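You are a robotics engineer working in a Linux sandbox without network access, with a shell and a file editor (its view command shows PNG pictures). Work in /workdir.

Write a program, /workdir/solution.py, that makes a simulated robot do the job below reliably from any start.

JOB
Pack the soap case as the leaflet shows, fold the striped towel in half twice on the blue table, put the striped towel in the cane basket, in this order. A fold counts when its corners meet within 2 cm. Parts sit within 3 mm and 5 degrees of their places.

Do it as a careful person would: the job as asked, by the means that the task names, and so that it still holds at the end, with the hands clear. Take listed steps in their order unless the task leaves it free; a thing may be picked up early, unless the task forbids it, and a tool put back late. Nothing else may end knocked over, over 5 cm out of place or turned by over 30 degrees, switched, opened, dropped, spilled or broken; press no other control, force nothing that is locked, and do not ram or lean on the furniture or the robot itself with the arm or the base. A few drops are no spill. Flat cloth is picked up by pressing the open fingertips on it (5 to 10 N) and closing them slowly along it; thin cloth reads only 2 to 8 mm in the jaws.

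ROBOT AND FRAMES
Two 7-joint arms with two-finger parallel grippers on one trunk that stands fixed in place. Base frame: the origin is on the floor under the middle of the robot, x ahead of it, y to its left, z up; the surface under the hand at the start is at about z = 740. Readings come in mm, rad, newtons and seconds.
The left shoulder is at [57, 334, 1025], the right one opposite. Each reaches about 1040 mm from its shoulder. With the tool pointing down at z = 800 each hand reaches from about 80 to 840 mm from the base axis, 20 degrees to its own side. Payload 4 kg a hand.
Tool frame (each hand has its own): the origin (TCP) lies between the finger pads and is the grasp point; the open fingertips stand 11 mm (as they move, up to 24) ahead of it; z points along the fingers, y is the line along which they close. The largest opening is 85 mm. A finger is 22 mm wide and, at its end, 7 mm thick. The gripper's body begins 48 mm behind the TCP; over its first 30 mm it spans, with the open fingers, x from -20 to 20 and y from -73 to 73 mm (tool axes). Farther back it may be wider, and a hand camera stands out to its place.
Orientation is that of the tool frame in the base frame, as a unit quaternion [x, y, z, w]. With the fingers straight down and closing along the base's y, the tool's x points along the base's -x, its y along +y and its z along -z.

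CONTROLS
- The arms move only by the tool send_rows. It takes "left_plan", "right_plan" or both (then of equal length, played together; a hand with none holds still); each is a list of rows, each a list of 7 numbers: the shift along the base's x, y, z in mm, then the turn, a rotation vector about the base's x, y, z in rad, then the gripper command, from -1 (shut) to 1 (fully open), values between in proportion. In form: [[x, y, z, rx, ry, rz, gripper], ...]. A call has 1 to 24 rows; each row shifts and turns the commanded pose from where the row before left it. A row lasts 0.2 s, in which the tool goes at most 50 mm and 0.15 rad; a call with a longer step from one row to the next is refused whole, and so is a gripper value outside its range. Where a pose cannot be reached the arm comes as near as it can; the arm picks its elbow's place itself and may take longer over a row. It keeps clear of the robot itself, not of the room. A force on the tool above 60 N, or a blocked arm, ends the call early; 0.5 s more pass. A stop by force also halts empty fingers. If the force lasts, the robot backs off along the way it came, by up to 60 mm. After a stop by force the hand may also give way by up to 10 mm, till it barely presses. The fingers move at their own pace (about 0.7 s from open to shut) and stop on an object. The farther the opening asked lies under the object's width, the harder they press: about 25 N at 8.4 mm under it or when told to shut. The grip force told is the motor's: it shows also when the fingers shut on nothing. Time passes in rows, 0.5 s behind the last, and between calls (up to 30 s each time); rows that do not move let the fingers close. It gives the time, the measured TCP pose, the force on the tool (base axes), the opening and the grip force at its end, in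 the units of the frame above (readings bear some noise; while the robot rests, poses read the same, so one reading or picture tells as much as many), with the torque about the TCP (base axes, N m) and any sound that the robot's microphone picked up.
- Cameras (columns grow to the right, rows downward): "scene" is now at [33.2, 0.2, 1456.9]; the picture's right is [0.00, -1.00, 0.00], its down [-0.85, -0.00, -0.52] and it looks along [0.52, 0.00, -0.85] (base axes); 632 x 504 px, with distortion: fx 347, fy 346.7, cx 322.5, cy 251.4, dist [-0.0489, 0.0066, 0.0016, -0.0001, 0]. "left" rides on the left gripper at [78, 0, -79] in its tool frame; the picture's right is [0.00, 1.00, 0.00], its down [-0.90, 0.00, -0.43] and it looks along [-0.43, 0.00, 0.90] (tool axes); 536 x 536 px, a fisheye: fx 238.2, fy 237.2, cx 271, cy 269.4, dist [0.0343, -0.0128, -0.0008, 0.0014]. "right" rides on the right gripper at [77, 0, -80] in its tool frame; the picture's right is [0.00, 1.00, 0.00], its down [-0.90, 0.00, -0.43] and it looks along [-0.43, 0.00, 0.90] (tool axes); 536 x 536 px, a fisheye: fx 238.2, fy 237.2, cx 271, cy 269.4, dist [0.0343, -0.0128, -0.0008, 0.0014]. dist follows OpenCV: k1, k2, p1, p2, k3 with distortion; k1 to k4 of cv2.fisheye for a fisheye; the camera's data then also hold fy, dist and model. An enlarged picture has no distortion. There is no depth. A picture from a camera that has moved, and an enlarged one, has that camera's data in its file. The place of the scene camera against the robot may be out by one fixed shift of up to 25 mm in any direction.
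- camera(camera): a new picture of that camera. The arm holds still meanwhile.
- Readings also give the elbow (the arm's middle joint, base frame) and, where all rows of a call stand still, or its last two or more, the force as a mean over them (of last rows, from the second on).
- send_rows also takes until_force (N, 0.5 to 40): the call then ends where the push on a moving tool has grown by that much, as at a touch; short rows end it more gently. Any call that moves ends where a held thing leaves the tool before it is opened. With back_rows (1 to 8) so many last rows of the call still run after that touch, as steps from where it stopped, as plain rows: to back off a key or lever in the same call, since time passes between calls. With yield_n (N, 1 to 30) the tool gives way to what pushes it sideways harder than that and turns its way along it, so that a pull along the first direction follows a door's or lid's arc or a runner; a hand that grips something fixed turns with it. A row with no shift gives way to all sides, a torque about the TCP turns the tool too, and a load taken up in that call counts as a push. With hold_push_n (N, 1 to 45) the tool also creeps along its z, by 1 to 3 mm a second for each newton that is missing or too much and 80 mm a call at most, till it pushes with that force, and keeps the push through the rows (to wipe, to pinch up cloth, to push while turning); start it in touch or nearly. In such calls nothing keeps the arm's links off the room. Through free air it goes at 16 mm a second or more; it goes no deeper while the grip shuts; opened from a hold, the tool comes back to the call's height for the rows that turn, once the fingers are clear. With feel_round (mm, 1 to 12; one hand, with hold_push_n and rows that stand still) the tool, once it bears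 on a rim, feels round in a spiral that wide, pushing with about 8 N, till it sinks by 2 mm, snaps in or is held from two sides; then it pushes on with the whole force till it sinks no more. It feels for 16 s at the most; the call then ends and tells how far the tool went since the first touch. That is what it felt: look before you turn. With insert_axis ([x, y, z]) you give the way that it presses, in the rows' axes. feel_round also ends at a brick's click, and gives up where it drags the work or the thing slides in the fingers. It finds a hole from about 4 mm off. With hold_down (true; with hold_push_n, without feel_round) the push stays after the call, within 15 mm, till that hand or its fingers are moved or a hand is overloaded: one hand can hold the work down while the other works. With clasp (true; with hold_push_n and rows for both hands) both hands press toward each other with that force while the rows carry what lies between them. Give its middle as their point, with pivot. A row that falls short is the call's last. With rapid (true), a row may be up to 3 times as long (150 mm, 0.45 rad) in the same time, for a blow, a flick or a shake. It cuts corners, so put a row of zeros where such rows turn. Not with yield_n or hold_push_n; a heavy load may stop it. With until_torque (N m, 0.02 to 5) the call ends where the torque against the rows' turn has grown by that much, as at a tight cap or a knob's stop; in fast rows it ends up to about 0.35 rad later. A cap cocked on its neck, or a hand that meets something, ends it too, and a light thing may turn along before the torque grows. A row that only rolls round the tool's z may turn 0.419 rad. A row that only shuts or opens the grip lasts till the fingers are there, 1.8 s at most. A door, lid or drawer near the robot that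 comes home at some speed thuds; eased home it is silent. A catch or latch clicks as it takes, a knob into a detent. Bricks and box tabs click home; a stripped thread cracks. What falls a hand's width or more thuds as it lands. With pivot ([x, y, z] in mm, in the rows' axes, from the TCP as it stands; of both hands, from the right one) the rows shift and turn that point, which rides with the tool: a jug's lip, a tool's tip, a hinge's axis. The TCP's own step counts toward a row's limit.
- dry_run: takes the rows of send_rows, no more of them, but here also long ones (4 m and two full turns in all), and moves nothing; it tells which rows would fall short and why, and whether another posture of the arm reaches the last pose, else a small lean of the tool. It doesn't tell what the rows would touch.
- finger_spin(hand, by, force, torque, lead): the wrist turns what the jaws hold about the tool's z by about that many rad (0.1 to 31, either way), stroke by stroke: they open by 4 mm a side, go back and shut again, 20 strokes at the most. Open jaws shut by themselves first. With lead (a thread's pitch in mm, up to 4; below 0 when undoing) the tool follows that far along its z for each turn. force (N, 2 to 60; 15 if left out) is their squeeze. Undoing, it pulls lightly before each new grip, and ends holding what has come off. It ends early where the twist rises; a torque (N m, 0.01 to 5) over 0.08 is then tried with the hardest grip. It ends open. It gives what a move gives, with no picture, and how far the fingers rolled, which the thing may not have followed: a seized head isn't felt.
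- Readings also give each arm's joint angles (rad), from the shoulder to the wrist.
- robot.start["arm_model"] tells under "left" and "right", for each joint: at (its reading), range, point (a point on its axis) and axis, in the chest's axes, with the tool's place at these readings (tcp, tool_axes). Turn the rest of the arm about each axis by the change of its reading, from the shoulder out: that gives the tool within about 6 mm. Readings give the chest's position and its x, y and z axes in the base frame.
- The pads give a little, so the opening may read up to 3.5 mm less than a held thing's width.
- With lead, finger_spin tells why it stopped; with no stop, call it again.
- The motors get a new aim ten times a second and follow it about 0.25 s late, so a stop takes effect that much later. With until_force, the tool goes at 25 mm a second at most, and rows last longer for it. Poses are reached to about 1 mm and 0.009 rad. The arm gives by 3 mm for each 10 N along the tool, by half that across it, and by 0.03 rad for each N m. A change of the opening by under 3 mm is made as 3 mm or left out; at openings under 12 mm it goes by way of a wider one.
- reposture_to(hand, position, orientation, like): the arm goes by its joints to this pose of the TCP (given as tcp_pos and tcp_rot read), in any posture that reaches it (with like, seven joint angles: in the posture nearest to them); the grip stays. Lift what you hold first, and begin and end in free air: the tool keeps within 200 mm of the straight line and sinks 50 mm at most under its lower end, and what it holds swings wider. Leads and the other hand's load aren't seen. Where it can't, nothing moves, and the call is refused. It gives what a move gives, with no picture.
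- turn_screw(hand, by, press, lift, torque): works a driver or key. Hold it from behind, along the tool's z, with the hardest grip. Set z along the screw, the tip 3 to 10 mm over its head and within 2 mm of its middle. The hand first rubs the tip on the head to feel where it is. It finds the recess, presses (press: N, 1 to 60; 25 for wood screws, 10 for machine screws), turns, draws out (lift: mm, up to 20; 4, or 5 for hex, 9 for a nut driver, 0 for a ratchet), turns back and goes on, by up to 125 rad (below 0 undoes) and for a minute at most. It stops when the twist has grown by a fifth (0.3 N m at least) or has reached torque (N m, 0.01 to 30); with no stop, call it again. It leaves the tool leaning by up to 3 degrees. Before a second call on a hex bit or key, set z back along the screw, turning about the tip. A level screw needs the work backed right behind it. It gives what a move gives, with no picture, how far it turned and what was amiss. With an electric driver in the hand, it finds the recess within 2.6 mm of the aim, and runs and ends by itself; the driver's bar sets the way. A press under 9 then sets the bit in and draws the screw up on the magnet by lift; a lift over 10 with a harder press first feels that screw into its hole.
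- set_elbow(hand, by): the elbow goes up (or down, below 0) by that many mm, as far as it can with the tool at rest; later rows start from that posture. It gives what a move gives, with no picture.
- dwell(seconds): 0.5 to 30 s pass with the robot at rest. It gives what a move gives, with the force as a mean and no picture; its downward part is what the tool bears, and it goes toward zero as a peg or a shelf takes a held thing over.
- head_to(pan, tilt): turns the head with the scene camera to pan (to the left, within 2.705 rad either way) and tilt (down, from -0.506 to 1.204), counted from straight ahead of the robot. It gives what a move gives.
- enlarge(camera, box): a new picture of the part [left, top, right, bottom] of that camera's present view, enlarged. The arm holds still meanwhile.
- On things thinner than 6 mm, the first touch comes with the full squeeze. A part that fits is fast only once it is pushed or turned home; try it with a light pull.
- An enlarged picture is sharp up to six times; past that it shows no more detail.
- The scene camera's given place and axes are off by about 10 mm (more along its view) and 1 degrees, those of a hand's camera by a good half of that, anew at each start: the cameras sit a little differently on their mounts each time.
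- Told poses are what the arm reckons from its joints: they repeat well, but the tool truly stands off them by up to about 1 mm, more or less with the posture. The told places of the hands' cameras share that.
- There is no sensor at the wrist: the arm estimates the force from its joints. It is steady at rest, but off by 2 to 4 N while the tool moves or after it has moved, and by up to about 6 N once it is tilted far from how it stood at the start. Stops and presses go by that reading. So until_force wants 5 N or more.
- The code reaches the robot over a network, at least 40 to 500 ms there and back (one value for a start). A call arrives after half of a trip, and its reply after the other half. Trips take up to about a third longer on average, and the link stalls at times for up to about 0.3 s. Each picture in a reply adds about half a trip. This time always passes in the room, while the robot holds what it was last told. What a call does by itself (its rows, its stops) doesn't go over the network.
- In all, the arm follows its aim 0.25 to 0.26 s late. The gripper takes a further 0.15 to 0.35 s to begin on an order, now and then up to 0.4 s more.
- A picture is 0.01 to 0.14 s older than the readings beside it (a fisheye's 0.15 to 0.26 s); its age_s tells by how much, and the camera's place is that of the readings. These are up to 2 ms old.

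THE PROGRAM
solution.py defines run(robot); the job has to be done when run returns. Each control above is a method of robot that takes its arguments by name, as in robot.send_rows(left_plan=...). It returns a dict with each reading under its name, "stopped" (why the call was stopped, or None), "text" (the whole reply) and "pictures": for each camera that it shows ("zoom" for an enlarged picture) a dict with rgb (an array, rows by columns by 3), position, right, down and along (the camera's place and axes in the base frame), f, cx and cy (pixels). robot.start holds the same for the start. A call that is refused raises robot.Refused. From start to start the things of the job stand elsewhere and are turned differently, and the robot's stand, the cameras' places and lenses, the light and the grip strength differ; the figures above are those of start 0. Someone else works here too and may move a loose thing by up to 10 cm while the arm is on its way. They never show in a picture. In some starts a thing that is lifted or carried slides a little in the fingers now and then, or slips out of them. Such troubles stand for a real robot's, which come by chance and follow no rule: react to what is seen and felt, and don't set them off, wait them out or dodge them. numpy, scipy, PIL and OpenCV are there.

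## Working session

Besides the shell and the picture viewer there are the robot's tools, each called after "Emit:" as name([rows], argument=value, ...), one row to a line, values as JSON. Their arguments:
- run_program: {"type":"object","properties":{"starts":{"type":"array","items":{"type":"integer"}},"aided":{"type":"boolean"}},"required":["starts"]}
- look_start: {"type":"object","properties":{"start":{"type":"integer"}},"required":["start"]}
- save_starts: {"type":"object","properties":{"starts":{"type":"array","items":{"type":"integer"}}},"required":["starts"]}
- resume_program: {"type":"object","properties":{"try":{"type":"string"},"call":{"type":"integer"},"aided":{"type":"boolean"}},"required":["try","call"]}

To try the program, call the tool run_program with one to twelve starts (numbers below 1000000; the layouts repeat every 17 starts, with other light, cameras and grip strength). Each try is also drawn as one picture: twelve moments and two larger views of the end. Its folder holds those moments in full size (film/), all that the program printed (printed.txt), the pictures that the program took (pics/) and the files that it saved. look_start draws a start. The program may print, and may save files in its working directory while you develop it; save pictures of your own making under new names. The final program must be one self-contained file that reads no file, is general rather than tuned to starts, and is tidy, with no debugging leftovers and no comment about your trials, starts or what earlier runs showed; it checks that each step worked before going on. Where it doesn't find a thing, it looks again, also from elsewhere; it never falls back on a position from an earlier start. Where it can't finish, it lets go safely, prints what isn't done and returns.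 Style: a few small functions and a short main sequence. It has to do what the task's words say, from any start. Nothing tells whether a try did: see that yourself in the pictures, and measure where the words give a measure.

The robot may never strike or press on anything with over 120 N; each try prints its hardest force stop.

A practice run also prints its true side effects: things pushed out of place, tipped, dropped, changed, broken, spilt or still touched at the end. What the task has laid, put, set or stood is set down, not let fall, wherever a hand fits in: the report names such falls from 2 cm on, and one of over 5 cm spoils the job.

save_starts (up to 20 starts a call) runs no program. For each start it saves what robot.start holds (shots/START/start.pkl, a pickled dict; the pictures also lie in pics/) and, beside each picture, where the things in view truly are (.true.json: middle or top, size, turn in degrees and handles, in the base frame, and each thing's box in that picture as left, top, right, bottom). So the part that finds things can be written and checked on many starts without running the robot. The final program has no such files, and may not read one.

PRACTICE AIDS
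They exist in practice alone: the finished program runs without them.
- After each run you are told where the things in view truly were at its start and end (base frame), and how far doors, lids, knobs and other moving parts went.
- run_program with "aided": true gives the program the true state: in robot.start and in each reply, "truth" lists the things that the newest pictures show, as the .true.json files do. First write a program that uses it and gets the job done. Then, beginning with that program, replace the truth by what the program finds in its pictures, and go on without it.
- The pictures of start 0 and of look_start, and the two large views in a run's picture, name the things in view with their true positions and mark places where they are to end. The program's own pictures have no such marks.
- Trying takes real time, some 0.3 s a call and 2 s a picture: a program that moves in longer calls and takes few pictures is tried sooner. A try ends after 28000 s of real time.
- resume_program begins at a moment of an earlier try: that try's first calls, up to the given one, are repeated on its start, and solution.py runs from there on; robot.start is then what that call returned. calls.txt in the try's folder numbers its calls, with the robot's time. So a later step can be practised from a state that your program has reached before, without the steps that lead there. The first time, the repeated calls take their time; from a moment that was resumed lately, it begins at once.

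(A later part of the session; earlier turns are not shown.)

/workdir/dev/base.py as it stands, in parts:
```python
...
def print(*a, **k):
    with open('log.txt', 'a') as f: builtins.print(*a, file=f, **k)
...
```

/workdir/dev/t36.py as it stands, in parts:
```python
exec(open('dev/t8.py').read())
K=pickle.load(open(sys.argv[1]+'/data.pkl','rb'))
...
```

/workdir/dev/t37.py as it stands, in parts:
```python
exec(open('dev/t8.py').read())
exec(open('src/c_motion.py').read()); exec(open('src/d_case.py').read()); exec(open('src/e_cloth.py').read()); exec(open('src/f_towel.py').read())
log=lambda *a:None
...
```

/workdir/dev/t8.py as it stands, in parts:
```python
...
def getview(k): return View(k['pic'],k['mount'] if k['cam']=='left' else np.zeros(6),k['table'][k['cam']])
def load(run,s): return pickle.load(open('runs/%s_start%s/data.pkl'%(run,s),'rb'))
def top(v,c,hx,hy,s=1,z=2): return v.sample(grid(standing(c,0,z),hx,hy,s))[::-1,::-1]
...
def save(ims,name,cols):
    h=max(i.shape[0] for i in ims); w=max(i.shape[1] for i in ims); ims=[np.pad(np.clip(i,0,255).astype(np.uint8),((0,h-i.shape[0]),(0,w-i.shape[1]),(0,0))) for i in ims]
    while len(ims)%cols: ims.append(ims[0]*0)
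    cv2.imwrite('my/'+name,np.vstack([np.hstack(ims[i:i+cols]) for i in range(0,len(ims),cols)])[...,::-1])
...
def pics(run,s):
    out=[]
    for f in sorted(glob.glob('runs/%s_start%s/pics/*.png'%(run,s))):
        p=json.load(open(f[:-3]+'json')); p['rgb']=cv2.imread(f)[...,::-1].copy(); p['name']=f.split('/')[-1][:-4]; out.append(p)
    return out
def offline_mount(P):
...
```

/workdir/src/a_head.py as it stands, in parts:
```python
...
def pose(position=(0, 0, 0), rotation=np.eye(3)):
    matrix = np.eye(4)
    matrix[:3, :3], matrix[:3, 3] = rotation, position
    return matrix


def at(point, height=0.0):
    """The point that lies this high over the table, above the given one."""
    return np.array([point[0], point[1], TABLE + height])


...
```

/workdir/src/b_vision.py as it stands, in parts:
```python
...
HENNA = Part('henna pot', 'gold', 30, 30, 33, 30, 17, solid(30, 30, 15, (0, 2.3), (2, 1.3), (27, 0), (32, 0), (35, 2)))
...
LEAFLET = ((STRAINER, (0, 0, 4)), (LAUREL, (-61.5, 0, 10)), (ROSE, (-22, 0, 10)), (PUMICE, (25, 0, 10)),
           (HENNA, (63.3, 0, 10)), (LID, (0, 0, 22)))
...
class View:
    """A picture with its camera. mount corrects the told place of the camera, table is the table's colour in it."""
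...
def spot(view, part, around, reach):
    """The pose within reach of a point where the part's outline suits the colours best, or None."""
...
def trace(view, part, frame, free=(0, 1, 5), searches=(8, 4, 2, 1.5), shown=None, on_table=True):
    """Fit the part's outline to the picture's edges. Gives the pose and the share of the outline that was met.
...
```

Emit:
run_program(starts=[5760,5761,5762,5763,5764,5765,5766,5767,5768,5769,5770,5771])

```text
start 5760: the program ran to its end; ended at 402 s after 234 calls; force stops 0; side effects: none; picture: runs/076_start5760/film.png
truly, at the start (base frame, mm): copper soap case middle [592.0, 254.0, 756.0], turned -84.0 degrees; soap strainer middle [454.0, 246.0, 761.0], turned -87.0 degrees; laurel soap middle [557.0, 419.0, 757.0], turned 50.0 degrees; rose soap middle [572.0, 507.0, 757.0], turned -144.0 degrees; pumice stone middle [659.0, 467.0, 757.0], turned 88.0 degrees; henna pot middle [437.0, 391.0, 757.0], turned 78.0 degrees; copper case lid middle [754.0, 284.0, 769.0], turned -83.0 degrees; striped towel middle [599.0, -44.0, 741.0], its own corners [[452.0, 162.0, 741.0], [460.0, -239.0, 741.0], [737.0, -244.0, 741.0], [729.0, 157.0, 741.0]], 100% lying open; blue table top [750.0, -20.0, 740.0], turned -90.0 degrees; hamam basket top [732.0, -414.0, 745.0], turned -101.0 degrees
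truly, at the end (base frame, mm): copper soap case middle [596.0, 251.0, 756.0], turned -84.0 degrees; soap strainer middle [597.0, 252.0, 765.0], turned -84.0 degrees; laurel soap middle [591.0, 313.0, 767.0], turned 95.0 degrees; copper case lid middle [597.0, 251.0, 791.0], turned -84.0 degrees; striped towel middle [744.0, -407.0, 750.0], its own corners [[655.0, -327.0, 746.0], [660.0, -339.0, 751.0], [659.0, -330.0, 749.0], [653.0, -339.0, 748.0]], 27% lying open; blue table top [750.0, -20.0, 740.0], turned -90.0 degrees; hamam basket top [732.0, -414.0, 745.0], turned -101.0 degrees; cane basket middle [732.0, -414.0, 760.0], turned -101.0 degrees
Trying again: the rose soap has slipped out.
Trying again: the soap case has moved.
The job is done.

start 5761: the program ran to its end; ended at 337 s after 180 calls; force stops 0; side effects: none; picture: runs/076_start5761/film.png
truly, at the start (base frame, mm): copper soap case middle [604.0, 310.0, 756.0], turned -89.0 degrees; soap strainer middle [493.0, 261.0, 761.0], turned -92.0 degrees; laurel soap middle [717.0, 521.0, 757.0], turned 150.0 degrees; rose soap middle [499.0, 386.0, 757.0], turned -113.0 degrees; pumice stone middle [774.0, 414.0, 757.0], turned 88.0 degrees; henna pot middle [572.0, 513.0, 757.0], turned -79.0 degrees; copper case lid middle [748.0, 261.0, 769.0], turned -89.0 degrees; striped towel middle [652.0, -54.0, 741.0], its own corners [[501.0, 149.0, 741.0], [517.0, -252.0, 741.0], [794.0, -252.0, 741.0], [778.0, 149.0, 741.0]], 100% lying open; blue table top [750.0, -20.0, 740.0], turned -90.0 degrees; hamam basket top [651.0, -405.0, 745.0], turned -101.0 degrees
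truly, at the end (base frame, mm): copper soap case middle [607.0, 306.0, 756.0], turned -89.0 degrees; soap strainer middle [608.0, 307.0, 765.0], turned -89.0 degrees; laurel soap middle [607.0, 369.0, 767.0], turned 91.0 degrees; rose soap middle [608.0, 328.0, 767.0], turned -89.0 degrees; henna pot middle [609.0, 242.0, 767.0], turned -91.0 degrees; copper case lid middle [608.0, 305.0, 791.0], turned -89.0 degrees; striped towel middle [654.0, -401.0, 749.0], its own corners [[568.0, -317.0, 746.0], [573.0, -326.0, 751.0], [572.0, -318.0, 748.0], [569.0, -325.0, 748.0]], 27% lying open; blue table top [750.0, -20.0, 740.0], turned -90.0 degrees; hamam basket top [651.0, -405.0, 745.0], turned -101.0 degrees; cane basket middle [651.0, -405.0, 760.0], turned -101.0 degrees
The job is done.

start 5762: the program ran to its end; ended at 428 s after 236 calls; force stops 0; side effects: none; picture: runs/076_start5762/film.png
truly, at the start (base frame, mm): copper soap case middle [591.0, 302.0, 756.0], turned -89.0 degrees; soap strainer middle [437.0, 235.0, 761.0], turned 119.0 degrees; laurel soap middle [458.0, 397.0, 757.0], turned 101.0 degrees; rose soap middle [537.0, 437.0, 757.0], turned 123.0 degrees; pumice stone middle [455.0, 482.0, 757.0], turned 86.0 degrees; henna pot middle [618.0, 509.0, 757.0], turned -173.0 degrees; copper case lid middle [708.0, 364.0, 769.0], turned -80.0 degrees; striped towel middle [587.0, -70.0, 741.0], its own corners [[445.0, 140.0, 741.0], [443.0, -262.0, 741.0], [720.0, -273.0, 741.0], [722.0, 127.0, 741.0]], 100% lying open; blue table top [700.0, -20.0, 740.0], turned -90.0 degrees; hamam basket top [577.0, -427.0, 745.0], turned -91.0 degrees
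truly, at the end (base frame, mm): copper soap case middle [594.0, 299.0, 756.0], turned -89.0 degrees; soap strainer middle [594.0, 300.0, 765.0], turned 91.0 degrees; rose soap middle [594.0, 323.0, 767.0], turned 90.0 degrees; pumice stone middle [594.0, 276.0, 767.0], turned 73.0 degrees; henna pot middle [595.0, 236.0, 767.0], turned 174.0 degrees; copper case lid middle [594.0, 299.0, 791.0], turned -89.0 degrees; striped towel middle [569.0, -419.0, 753.0], its own corners [[474.0, -361.0, 747.0], [476.0, -366.0, 767.0], [472.0, -360.0, 766.0], [470.0, -368.0, 764.0]], 25% lying open; blue table top [700.0, -20.0, 740.0], turned -90.0 degrees; hamam basket top [577.0, -427.0, 745.0], turned -91.0 degrees; cane basket middle [577.0, -427.0, 760.0], turned -91.0 degrees
Trying again: the laurel soap has slipped out.
Trying again: the laurel soap is not in the jaws.
Trying again: the lid has slipped out.
The job is done.

start 5763: the program ran to its end; ended at 316 s after 176 calls; force stops 0; side effects: none; picture: runs/076_start5763/film.png
truly, at the start (base frame, mm): copper soap case middle [551.0, 253.0, 756.0], turned -86.0 degrees; soap strainer middle [434.0, 226.0, 761.0], turned -87.0 degrees; laurel soap middle [609.0, 496.0, 757.0], turned 88.0 degrees; rose soap middle [688.0, 474.0, 757.0], turned 161.0 degrees; pumice stone middle [716.0, 380.0, 757.0], turned -65.0 degrees; henna pot middle [366.0, 207.0, 757.0], turned 81.0 degrees; copper case lid middle [733.0, 247.0, 769.0], turned -90.0 degrees; striped towel middle [547.0, -65.0, 741.0], its own corners [[410.0, 145.0, 748.0], [401.0, -255.0, 741.0], [678.0, -270.0, 741.0], [686.0, 131.0, 741.0]], 100% lying open; blue table top [700.0, -20.0, 740.0], turned -90.0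 degrees; hamam basket top [604.0, -418.0, 745.0], turned -89.0 degrees; cane basket middle [604.0, -418.0, 760.0], turned -89.0 degrees
truly, at the end (base frame, mm): copper soap case middle [554.0, 251.0, 756.0], turned -85.0 degrees; soap strainer middle [554.0, 250.0, 765.0], turned -85.0 degrees; copper case lid middle [554.0, 250.0, 791.0], turned -85.0 degrees; striped towel middle [608.0, -416.0, 750.0], its own corners [[508.0, -348.0, 746.0], [517.0, -357.0, 751.0], [512.0, -351.0, 749.0], [511.0, -356.0, 748.0]], 27% lying open; blue table top [700.0, -20.0, 740.0], turned -90.0 degrees; hamam basket top [604.0, -418.0, 745.0], turned -89.0 degrees; cane basket middle [604.0, -418.0, 760.0], turned -89.0 degrees
The job is done.

start 5764: the program ran to its end; ended at 371 s after 175 calls; force stops 0; side effects: none; picture: runs/076_start5764/film.png
truly, at the start (base frame, mm): copper soap case middle [564.0, 272.0, 756.0], turned -94.0 degrees; soap strainer middle [435.0, 306.0, 761.0], turned -103.0 degrees; laurel soap middle [773.0, 286.0, 757.0], turned 14.0 degrees; rose soap middle [566.0, 430.0, 757.0], turned -101.0 degrees; pumice stone middle [734.0, 439.0, 757.0], turned 49.0 degrees; henna pot middle [675.0, 502.0, 757.0], turned -1.0 degrees; copper case lid middle [678.0, 273.0, 769.0], turned -85.0 degrees; striped towel middle [596.0, -67.0, 741.0], its own corners [[427.0, 121.0, 741.0], [480.0, -277.0, 741.0], [756.0, -250.0, 741.0], [703.0, 147.0, 741.0]], 100% lying open; blue table top [700.0, -20.0, 740.0], turned -90.0 degrees; hamam basket top [542.0, -418.0, 745.0], turned -85.0 degrees
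truly, at the end (base frame, mm): copper soap case middle [566.0, 269.0, 756.0], turned -94.0 degrees; soap strainer middle [566.0, 268.0, 765.0], turned -94.0 degrees; rose soap middle [567.0, 290.0, 767.0], turned -94.0 degrees; copper case lid middle [567.0, 268.0, 791.0], turned -94.0 degrees; striped towel middle [542.0, -412.0, 751.0], its own corners [[432.0, -370.0, 746.0], [440.0, -374.0, 751.0], [437.0, -364.0, 748.0], [435.0, -380.0, 747.0]], 27% lying open; blue table top [700.0, -20.0, 740.0], turned -90.0 degrees; hamam basket top [542.0, -418.0, 745.0], turned -85.0 degrees; cane basket middle [542.0, -418.0, 760.0], turned -85.0 degrees
The job is done.

start 5765: the program ran to its end; ended at 385 s after 197 calls; force stops 0; side effects: none; picture: runs/076_start5765/film.png
truly, at the start (base frame, mm): copper soap case middle [592.0, 217.0, 756.0], turned -88.0 degrees; soap strainer middle [460.0, 210.0, 761.0], turned -83.0 degrees; laurel soap middle [662.0, 383.0, 757.0], turned -109.0 degrees; rose soap middle [531.0, 425.0, 757.0], turned -54.0 degrees; pumice stone middle [444.0, 364.0, 757.0], turned 18.0 degrees; henna pot middle [701.0, 440.0, 757.0], turned 90.0 degrees; copper case lid middle [752.0, 269.0, 769.0], turned -87.0 degrees; striped towel middle [599.0, -119.0, 741.0], its own corners [[448.0, 84.0, 741.0], [464.0, -317.0, 741.0], [742.0, -316.0, 741.0], [725.0, 85.0, 741.0]], 100% lying open; blue table top [750.0, -70.0, 740.0], turned -90.0 degrees; hamam basket top [655.0, -466.0, 745.0], turned -81.0 degrees; leaflet middle [944.0, 236.0, 873.0], turned -97.0 degrees
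truly, at the end (base frame, mm): copper soap case middle [596.0, 213.0, 756.0], turned -88.0 degrees; soap strainer middle [597.0, 212.0, 765.0], turned -88.0 degrees; rose soap middle [596.0, 234.0, 767.0], turned -88.0 degrees; copper case lid middle [597.0, 212.0, 791.0], turned -88.0 degrees; striped towel middle [656.0, -458.0, 752.0], its own corners [[549.0, -402.0, 746.0], [558.0, -412.0, 751.0], [552.0, -409.0, 750.0], [552.0, -411.0, 748.0]], 26% lying open; blue table top [750.0, -70.0, 740.0], turned -90.0 degrees; hamam basket top [655.0, -466.0, 745.0], turned -81.0 degrees; cane basket middle [655.0, -466.0, 760.0], turned -81.0 degrees
Trying again: the rose soap is not in the jaws.
The job is done.

start 5766: the program ran to its end; ended at 349 s after 192 calls; force stops 0; side effects: none; picture: runs/076_start5766/film.png
truly, at the start (base frame, mm): copper soap case middle [598.0, 331.0, 756.0], turned -93.0 degrees; soap strainer middle [463.0, 303.0, 761.0], turned 115.0 degrees; laurel soap middle [531.0, 466.0, 757.0], turned -72.0 degrees; rose soap middle [514.0, 555.0, 757.0], turned -40.0 degrees; pumice stone middle [610.0, 552.0, 757.0], turned 90.0 degrees; henna pot middle [444.0, 484.0, 757.0], turned 111.0 degrees; copper case lid middle [746.0, 337.0, 769.0], turned -100.0 degrees; striped towel middle [653.0, -6.0, 741.0], its own corners [[502.0, 197.0, 741.0], [518.0, -204.0, 741.0], [796.0, -203.0, 741.0], [779.0, 197.0, 741.0]], 100% lying open; blue table top [750.0, 30.0, 740.0], turned -90.0 degrees; hamam basket top [573.0, -345.0, 745.0], turned -84.0 degrees
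truly, at the end (base frame, mm): copper soap case middle [601.0, 333.0, 756.0], turned -93.0 degrees; soap strainer middle [601.0, 333.0, 765.0], turned 87.0 degrees; laurel soap middle [604.0, 395.0, 767.0], turned -93.0 degrees; copper case lid middle [602.0, 334.0, 791.0], turned -93.0 degrees; striped towel middle [580.0, -341.0, 750.0], its own corners [[475.0, -287.0, 746.0], [482.0, -291.0, 751.0], [480.0, -284.0, 748.0], [478.0, -291.0, 748.0]], 27% lying open; blue table top [750.0, 30.0, 740.0], turned -90.0 degrees; hamam basket top [573.0, -345.0, 745.0], turned -84.0 degrees; cane basket middle [573.0, -345.0, 760.0], turned -84.0 degrees
The job is done.

start 5767: the program ran to its end; ended at 368 s after 189 calls; force stops 0; side effects: none; picture: runs/076_start5767/film.png
truly, at the start (base frame, mm): copper soap case middle [605.0, 451.0, 756.0], turned -171.0 degrees; soap strainer middle [535.0, 155.0, 761.0], turned 7.0 degrees; laurel soap middle [531.0, 298.0, 757.0], turned -133.0 degrees; rose soap middle [756.0, 440.0, 757.0], turned 121.0 degrees; pumice stone middle [809.0, 344.0, 757.0], turned -121.0 degrees; henna pot middle [732.0, 341.0, 757.0], turned 23.0 degrees; copper case lid middle [719.0, 194.0, 769.0], turned 88.0 degrees; striped towel middle [620.0, -111.0, 741.0], its own corners [[466.0, 89.0, 741.0], [488.0, -311.0, 741.0], [765.0, -306.0, 741.0], [743.0, 94.0, 741.0]], 100% lying open; blue table top [750.0, -70.0, 740.0], turned -90.0 degrees; hamam basket top [683.0, -461.0, 745.0], turned -87.0 degrees
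truly, at the end (base frame, mm): copper soap case middle [608.0, 455.0, 756.0], turned -171.0 degrees; soap strainer middle [609.0, 455.0, 765.0], turned 9.0 degrees; laurel soap middle [670.0, 464.0, 767.0], turned 9.0 degrees; rose soap middle [631.0, 458.0, 767.0], turned -171.0 degrees; henna pot middle [546.0, 444.0, 767.0], turned 155.0 degrees; copper case lid middle [609.0, 456.0, 791.0], turned -171.0 degrees; striped towel middle [692.0, -455.0, 750.0], its own corners [[593.0, -389.0, 746.0], [600.0, -396.0, 751.0], [596.0, -388.0, 748.0], [595.0, -398.0, 748.0]], 27% lying open; blue table top [750.0, -70.0, 740.0], turned -90.0 degrees; hamam basket top [683.0, -461.0, 745.0], turned -87.0 degrees; cane basket middle [683.0, -461.0, 760.0], turned -87.0 degrees
The job is done.

start 5768: the program ran to its end; ended at 341 s after 179 calls; force stops 0; side effects: none; picture: runs/076_start5768/film.png
truly, at the start (base frame, mm): copper soap case middle [550.0, 194.0, 756.0], turned 87.0 degrees; soap strainer middle [416.0, 240.0, 761.0], turned -97.0 degrees; laurel soap middle [443.0, 425.0, 757.0], turned -107.0 degrees; rose soap middle [628.0, 339.0, 757.0], turned -164.0 degrees; pumice stone middle [716.0, 350.0, 757.0], turned -43.0 degrees; henna pot middle [512.0, 373.0, 757.0], turned 172.0 degrees; copper case lid middle [685.0, 169.0, 769.0], turned -70.0 degrees; striped towel middle [536.0, -146.0, 741.0], its own corners [[374.0, 48.0, 741.0], [412.0, -351.0, 741.0], [689.0, -335.0, 741.0], [650.0, 63.0, 741.0]], 100% lying open; blue table top [700.0, -120.0, 740.0], turned -90.0 degrees; hamam basket top [624.0, -521.0, 745.0], turned -67.0 degrees
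truly, at the end (base frame, mm): copper soap case middle [553.0, 190.0, 756.0], turned 87.0 degrees; soap strainer middle [553.0, 190.0, 765.0], turned -93.0 degrees; rose soap middle [555.0, 212.0, 767.0], turned -92.0 degrees; henna pot middle [551.0, 126.0, 767.0], turned 156.0 degrees; copper case lid middle [554.0, 189.0, 791.0], turned -93.0 degrees; striped towel middle [633.0, -509.0, 752.0], its own corners [[515.0, -495.0, 746.0], [526.0, -490.0, 751.0], [520.0, -486.0, 749.0], [520.0, -502.0, 748.0]], 26% lying open; blue table top [700.0, -120.0, 740.0], turned -90.0 degrees; hamam basket top [624.0, -521.0, 745.0], turned -67.0 degrees; cane basket middle [624.0, -521.0, 760.0], turned -67.0 degrees
The job is done.

start 5769: the program ran to its end; ended at 817 s after 346 calls; force stops 0; side effects: none; picture: runs/076_start5769/film.png
truly, at the start (base frame, mm): copper soap case middle [564.0, 241.0, 756.0], turned -85.0 degrees; soap strainer middle [410.0, 264.0, 761.0], turned -81.0 degrees; laurel soap middle [720.0, 509.0, 757.0], turned 87.0 degrees; rose soap middle [678.0, 423.0, 757.0], turned 146.0 degrees; pumice stone middle [522.0, 394.0, 757.0], turned 14.0 degrees; henna pot middle [439.0, 457.0, 757.0], turned 161.0 degrees; copper case lid middle [727.0, 264.0, 769.0], turned -77.0 degrees; striped towel middle [563.0, -69.0, 741.0], its own corners [[407.0, 130.0, 741.0], [433.0, -270.0, 741.0], [710.0, -263.0, 741.0], [685.0, 137.0, 741.0]], 100% lying open; blue table top [700.0, -20.0, 740.0], turned -90.0 degrees; hamam basket top [618.0, -430.0, 745.0], turned -64.0 degrees; cane basket middle [618.0, -430.0, 760.0], turned -64.0 degrees
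truly, at the end (base frame, mm): copper soap case middle [569.0, 238.0, 756.0], turned -85.0 degrees; soap strainer middle [569.0, 238.0, 765.0], turned -85.0 degrees; pumice stone middle [572.0, 213.0, 767.0], turned 5.0 degrees; copper case lid middle [570.0, 238.0, 791.0], turned -85.0 degrees; striped towel middle [616.0, -420.0, 751.0], its own corners [[496.0, -400.0, 746.0], [507.0, -404.0, 750.0], [502.0, -402.0, 748.0], [502.0, -407.0, 748.0]], 27% lying open; blue table top [700.0, -20.0, 740.0], turned -90.0 degrees; hamam basket top [618.0, -430.0, 745.0], turned -64.0 degrees; cane basket middle [618.0, -430.0, 760.0], turned -64.0 degrees
Trying again: the henna pot could not be measured.
Trying again: the henna pot could not be measured.
Trying again: the henna pot could not be measured.
Trying again: the henna pot could not be measured.
The job is done.

start 5770: the program ran to its end; ended at 367 s after 189 calls; force stops 0; side effects: none; picture: runs/076_start5770/film.png
truly, at the start (base frame, mm): copper soap case middle [597.0, 360.0, 756.0], turned -86.0 degrees; soap strainer middle [479.0, 360.0, 761.0], turned -109.0 degrees; laurel soap middle [562.0, 544.0, 757.0], turned 179.0 degrees; rose soap middle [734.0, 557.0, 757.0], turned 60.0 degrees; pumice stone middle [445.0, 528.0, 757.0], turned 8.0 degrees; henna pot middle [625.0, 554.0, 757.0], turned -151.0 degrees; copper case lid middle [732.0, 356.0, 769.0], turned -109.0 degrees; striped towel middle [600.0, 1.0, 741.0], its own corners [[441.0, 198.0, 741.0], [473.0, -202.0, 741.0], [750.0, -190.0, 741.0], [718.0, 209.0, 741.0]], 100% lying open; blue table top [750.0, 30.0, 740.0], turned -90.0 degrees; hamam basket top [680.0, -337.0, 745.0], turned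 -94.0 degrees; leaflet middle [939.0, 376.0, 873.0], turned -97.0 degrees
truly, at the end (base frame, mm): copper soap case middle [601.0, 356.0, 756.0], turned -85.0 degrees; soap strainer middle [602.0, 356.0, 765.0], turned -85.0 degrees; laurel soap middle [596.0, 419.0, 767.0], turned 95.0 degrees; rose soap middle [601.0, 378.0, 767.0], turned 94.0 degrees; pumice stone middle [603.0, 332.0, 767.0], turned -1.0 degrees; henna pot middle [606.0, 293.0, 767.0], turned -160.0 degrees; copper case lid middle [602.0, 356.0, 791.0], turned -85.0 degrees; striped towel middle [684.0, -331.0, 750.0], its own corners [[590.0, -252.0, 746.0], [595.0, -267.0, 751.0], [595.0, -258.0, 749.0], [592.0, -263.0, 748.0]], 26% lying open; blue table top [750.0, 30.0, 740.0], turned -90.0 degrees; hamam basket top [680.0, -337.0, 745.0], turned -94.0 degrees; cane basket middle [680.0, -337.0, 760.0], turned -94.0 degrees
The job is done.

start 5771: the program ran to its end; ended at 407 s after 199 calls; force stops 0; side effects: none; picture: runs/076_start5771/film.png
truly, at the start (base frame, mm): copper soap case middle [539.0, 154.0, 756.0], turned -87.0 degrees; soap strainer middle [435.0, 165.0, 761.0], turned -97.0 degrees; laurel soap middle [749.0, 412.0, 757.0], turned -21.0 degrees; rose soap middle [604.0, 386.0, 757.0], turned 101.0 degrees; pumice stone middle [540.0, 321.0, 757.0], turned -22.0 degrees; henna pot middle [666.0, 335.0, 757.0], turned 7.0 degrees; copper case lid middle [674.0, 178.0, 769.0], turned -83.0 degrees; striped towel middle [560.0, -150.0, 741.0], its own corners [[393.0, 40.0, 741.0], [441.0, -358.0, 741.0], [718.0, -335.0, 741.0], [669.0, 63.0, 741.0]], 100% lying open; blue table top [700.0, -120.0, 740.0], turned -90.0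 degrees; hamam basket top [581.0, -533.0, 745.0], turned -73.0 degrees; cane basket middle [581.0, -533.0, 760.0], turned -73.0 degrees
truly, at the end (base frame, mm): copper soap case middle [543.0, 151.0, 756.0], turned -87.0 degrees; soap strainer middle [543.0, 152.0, 765.0], turned -87.0 degrees; pumice stone middle [544.0, 126.0, 767.0], turned -32.0 degrees; copper case lid middle [543.0, 151.0, 791.0], turned -87.0 degrees; striped towel middle [585.0, -528.0, 750.0], its own corners [[469.0, -493.0, 746.0], [481.0, -498.0, 751.0], [473.0, -496.0, 749.0], [475.0, -503.0, 748.0]], 27% lying open; blue table top [700.0, -120.0, 740.0], turned -90.0 degrees; hamam basket top [581.0, -533.0, 745.0], turned -73.0 degrees; cane basket middle [581.0, -533.0, 760.0], turned -73.0 degrees
Trying again: the left hand did not get to its place.
The job is done.
```

```bash
cd /workdir; ls runs/076_start5762/pics | grep png | tail -5 | tr '\n' ' '; ls runs/076_start5762/film | tr '\n' ' '; ls runs/076_start5769/pics | grep png | sed -n 22,60p | tr '\n' ' '; python3 - <<'E'
import cv2,glob,numpy as np
f=sorted(glob.glob('runs/076_start5762/pics/*.png'))[-1]; a=cv2.imread(f); b=cv2.imread('runs/076_start5762/film.png')[600:,700:1200]
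c=cv2.imread('runs/076_start5762/film.png')[600:,100:600]
cv2.imwrite('my/a1.png',np.hstack([cv2.resize(a[30:330,100:436],(600,536)),cv2.resize(b[20:260,200:480],(625,536))]))
E
```

```text
250_left.png 257_left.png 260_right.png 268_right.png 273_right.png 00_0s.png 01_32s.png 02_52s.png 03_78s.png 04_101s.png 05_129s.png 06_155s.png 07_195s.png 08_245s.png 09_308s.png 10_362s.png 11_428s.png 103_left.png 112_left.png 114_left.png 117_left.png 120_left.png 122_left.png 125_left.png 127_left.png 129_left.png 132_left.png 134_left.png 137_left.png 139_left.png 141_left.png 144_left.png 148_left.png 150_left.png 152_left.png 155_left.png 158_left.png 161_left.png 164_left.png 166_left.png 169_left.png 171_left.png 173_left.png 176_left.png 178_left.png 180_left.png 182_left.png 185_left.png 189_left.png 191_left.png 193_left.png 196_left.png 198_left.png 200_left.png 202_left.png 205_left.png 
```

View /workdir/my/a1.png

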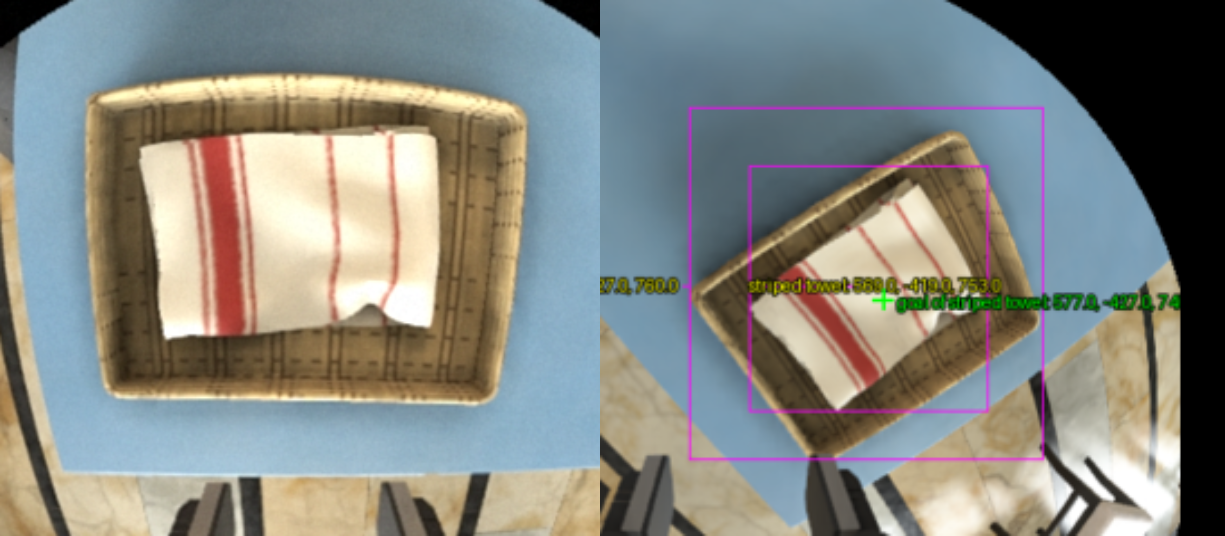

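```bash
cd /workdir && cat > dev/t38.py <<'E'
exec(open('dev/t8.py').read())
exec(open('src/c_motion.py').read()); exec(open('src/d_case.py').read())
log=lambda *a:None
P=pics('076','5769'); m,t=offline_mount(P); ims=[]; c=np.array([439,457,740.])
for p in P:
    n=int(p['name'][:3])
    if 112<=n<=146 and 'left' in p['name']:
        v=View(p,m,t); f=spot(v,HENNA,c,130); s=spot.score; met=-1
        if f is not None: g,met=trace(v,HENNA,f)
        print(n,v.frame[:3,3].round(),'%.2f'%s,None if f is None else (f[:2,3].round(),g[:2,3].round(1)),round(met,2))
        im=np.ascontiguousarray(top(v,c,50,50,.4,33)); cv2.putText(im,p['name'],(5,20),0,.6,(255,255,0),2); ims.append(im)
save(ims[:15],'a1.png',5)
E
python3 dev/t38.py
```

```text
112 [570. 203. 941.] 0.75 None -1
114 [464. 370. 935.] 0.75 None -1
117 [ 581.  289. 1141.] 0.89 (array([439., 455.]), array([441.7, 455.2])) 0.43
120 [465. 370. 935.] 0.75 None -1
122 [ 582.  290. 1141.] 0.86 (array([439., 455.]), array([441.6, 454.8])) 0.52
125 [421. 401. 944.] 1.19 (array([441., 457.]), array([439.8, 456.3])) 0.46
127 [ 580.  290. 1142.] 0.91 (array([439., 455.]), array([441.4, 454.7])) 0.4
129 [487. 316. 944.] 0.75 None -1
132 [ 581.  289. 1142.] 0.88 (array([439., 455.]), array([441.1, 454.5])) 0.44
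134 [420. 326. 965.] 0.75 None -1
137 [ 582.  290. 1141.] 0.87 (array([439., 455.]), array([441.9, 455.3])) 0.4
139 [496. 423. 965.] 1.14 (array([441., 455.]), array([441.1, 455.5])) 0.46
141 [ 581.  290. 1141.] 0.86 (array([439., 455.]), array([441.3, 454.6])) 0.58
144 [465. 371. 935.] 0.75 None -1
```

View /workdir/my/a1.png

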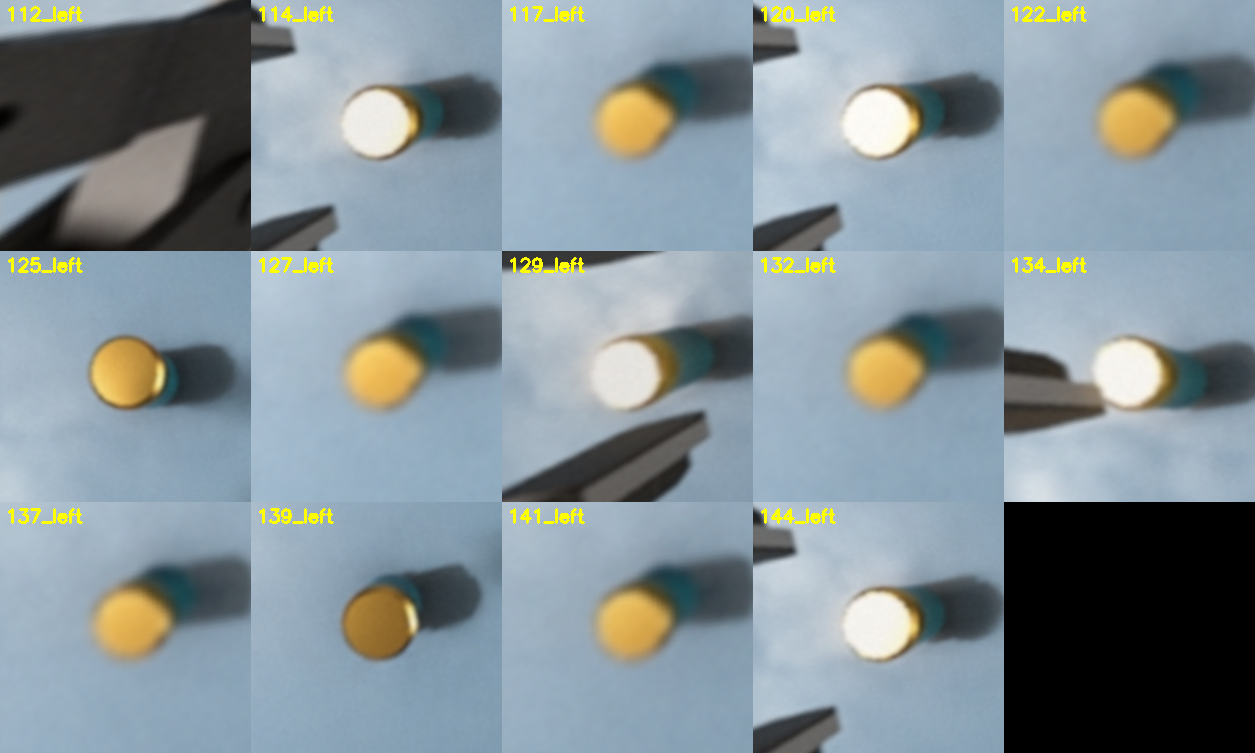

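```bash
cd /workdir && cat > dev/t39.py <<'E'
exec(open('dev/t8.py').read())
exec(open('src/c_motion.py').read()); exec(open('src/d_case.py').read())
log=lambda *a:None
import collections
NAMES = {'soap case': 'copper soap case', 'lid': 'copper case lid', 'strainer': 'soap strainer'}
PARTS={p.name:p for p,_ in LEAFLET}
def both(v,part,c):
    f=spot(v,part,c,30)
    if f is None: return None
    g,m=trace(v,part,f); h,n=trace(v,part,g,searches=(2,1.5),on_table=False)
    w=trace(v,part,pose((5,4,0))@g,searches=(1.5,),on_table=False)[1]
    return m,n,np.linalg.norm(g[:2,3]-c[:2]),np.linalg.norm(h[:2,3]-c[:2]),w
P=pics('076','5769'); m,t=offline_mount(P)
for p in P:
    if p['name'][:3] in ('125','139'): print(np.round(both(View(p,m,t),HENNA,np.array([439,457,740.])),2))
R=collections.defaultdict(list)
for r in ('050','057','058','060'):
  for d in sorted(glob.glob('runs/%s_start*'%r)):
    for k in load(r,d.split('start')[-1]):
        for n in k['notes']:
            if n[0]=='pick' and n[1]!='strainer':
                t=k['truth'].get(NAMES.get(n[1],n[1])); b=t and both(getview(k),PARTS[n[1]],at(t['centre']))
                if b: R[n[1]].append(b)
np.set_printoptions(suppress=True,precision=2)
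for n in R: print(n,len(R[n])); print(np.percentile(R[n],(0,10,50,90,100),axis=0).T)
E
python3 dev/t39.py; grep -n "" runs/076_start5771/calls.txt | awk '{print $1,$2,$4}' | sed 's/^[0-9]*://' | sed -n 14,150p | grep camera | awk '{printf "%s@%s ",$1,$2}'; ls runs/076_start5771/pics | grep png | tr '\n' ' '
```

```text
[0.46 0.75 1.07 2.24 0.47]
[0.46 0.88 2.56 1.49 0.51]
laurel soap 25
[[0.73 0.83 0.99 1.   1.  ]
 [0.7  0.78 0.95 0.99 0.99]
 [0.11 0.29 0.68 1.15 1.4 ]
 [0.18 0.33 0.72 1.2  1.64]
 [0.47 0.5  0.59 0.67 0.74]]
rose soap 26
[[0.74 0.84 0.99 1.   1.  ]
 [0.79 0.85 0.97 0.99 1.  ]
 [0.18 0.32 0.66 1.18 1.58]
 [0.07 0.28 0.62 1.24 1.48]
 [0.44 0.55 0.63 0.77 0.81]]
pumice stone 26
[[0.53 0.58 0.75 0.83 0.89]
 [0.58 0.67 0.72 0.77 0.85]
 [0.15 0.35 0.65 1.19 1.96]
 [0.33 0.45 0.89 1.65 2.43]
 [0.26 0.3  0.42 0.54 0.56]]
henna pot 24
[[0.58 0.61 0.66 0.74 0.8 ]
 [0.52 0.6  0.69 0.77 0.82]
 [0.08 0.15 0.52 1.27 1.64]
 [0.28 0.3  0.77 1.38 1.64]
 [0.39 0.41 0.49 0.55 0.6 ]]
lid 51
[[0.59 0.83 0.86 0.94 0.99]
 [0.57 0.84 0.88 0.97 0.99]
 [0.17 0.3  0.88 1.6  5.72]
 [0.12 0.33 0.78 1.41 5.92]
 [0.43 0.49 0.59 0.69 0.74]]
14@40.0 20@49.7 29@63.8 31@67.4 37@78.2 45@90.5 47@93.5 53@103.1 61@115.9 63@118.7 69@128.2 77@141.2 79@144.0 85@153.7 93@167.3 95@169.9 105@187.1 107@189.3 109@191.9 111@194.1 117@204.3 125@219.8 128@225.1 131@229.2 133@232.0 135@236.3 149@284.8 000_left.png 000_right.png 000_scene.png 005_left.png 008_left.png 011_left.png 013_left.png 016_left.png 019_left.png 026_left.png 027_zoom.png 038_left.png 040_left.png 048_left.png 058_left.png 061_left.png 069_left.png 079_left.png 081_left.png 088_left.png 098_left.png 100_left.png 108_left.png 117_left.png 119_left.png 131_left.png 133_left.png 136_left.png 138_left.png 145_left.png 154_left.png 157_left.png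 161_left.png 163_left.png 165_left.png 182_left.png 186_left.png 203_left.png 205_right.png 208_right.png 211_left.png 213_left.png 219_left.png 223_right.png 231_right.png 236_right.png 
```

```bash
cd /workdir && ls && wc -l src/*.py solution.py && diff solution.py dev/final_074.py && echo same && cat dev/final.sh
```

```text
dev
my
pics
runs
shots
solution.py
src
start0
    85 src/a_head.py
   322 src/b_vision.py
   148 src/c_motion.py
   384 src/d_case.py
   101 src/e_cloth.py
   326 src/f_towel.py
    31 src/z_main.py
  1339 solution.py
  2736 total
same
#!/bin/bash
cd /workdir; cat src/[a-z]_*.py | grep -v '# dev$' | python3 -c "
import re,sys
print(re.sub(r'\n{4,}','\n\n\n',sys.stdin.read()).strip())" > solution.py; python3 -c "exec(open('solution.py').read())"; wc solution.py
```

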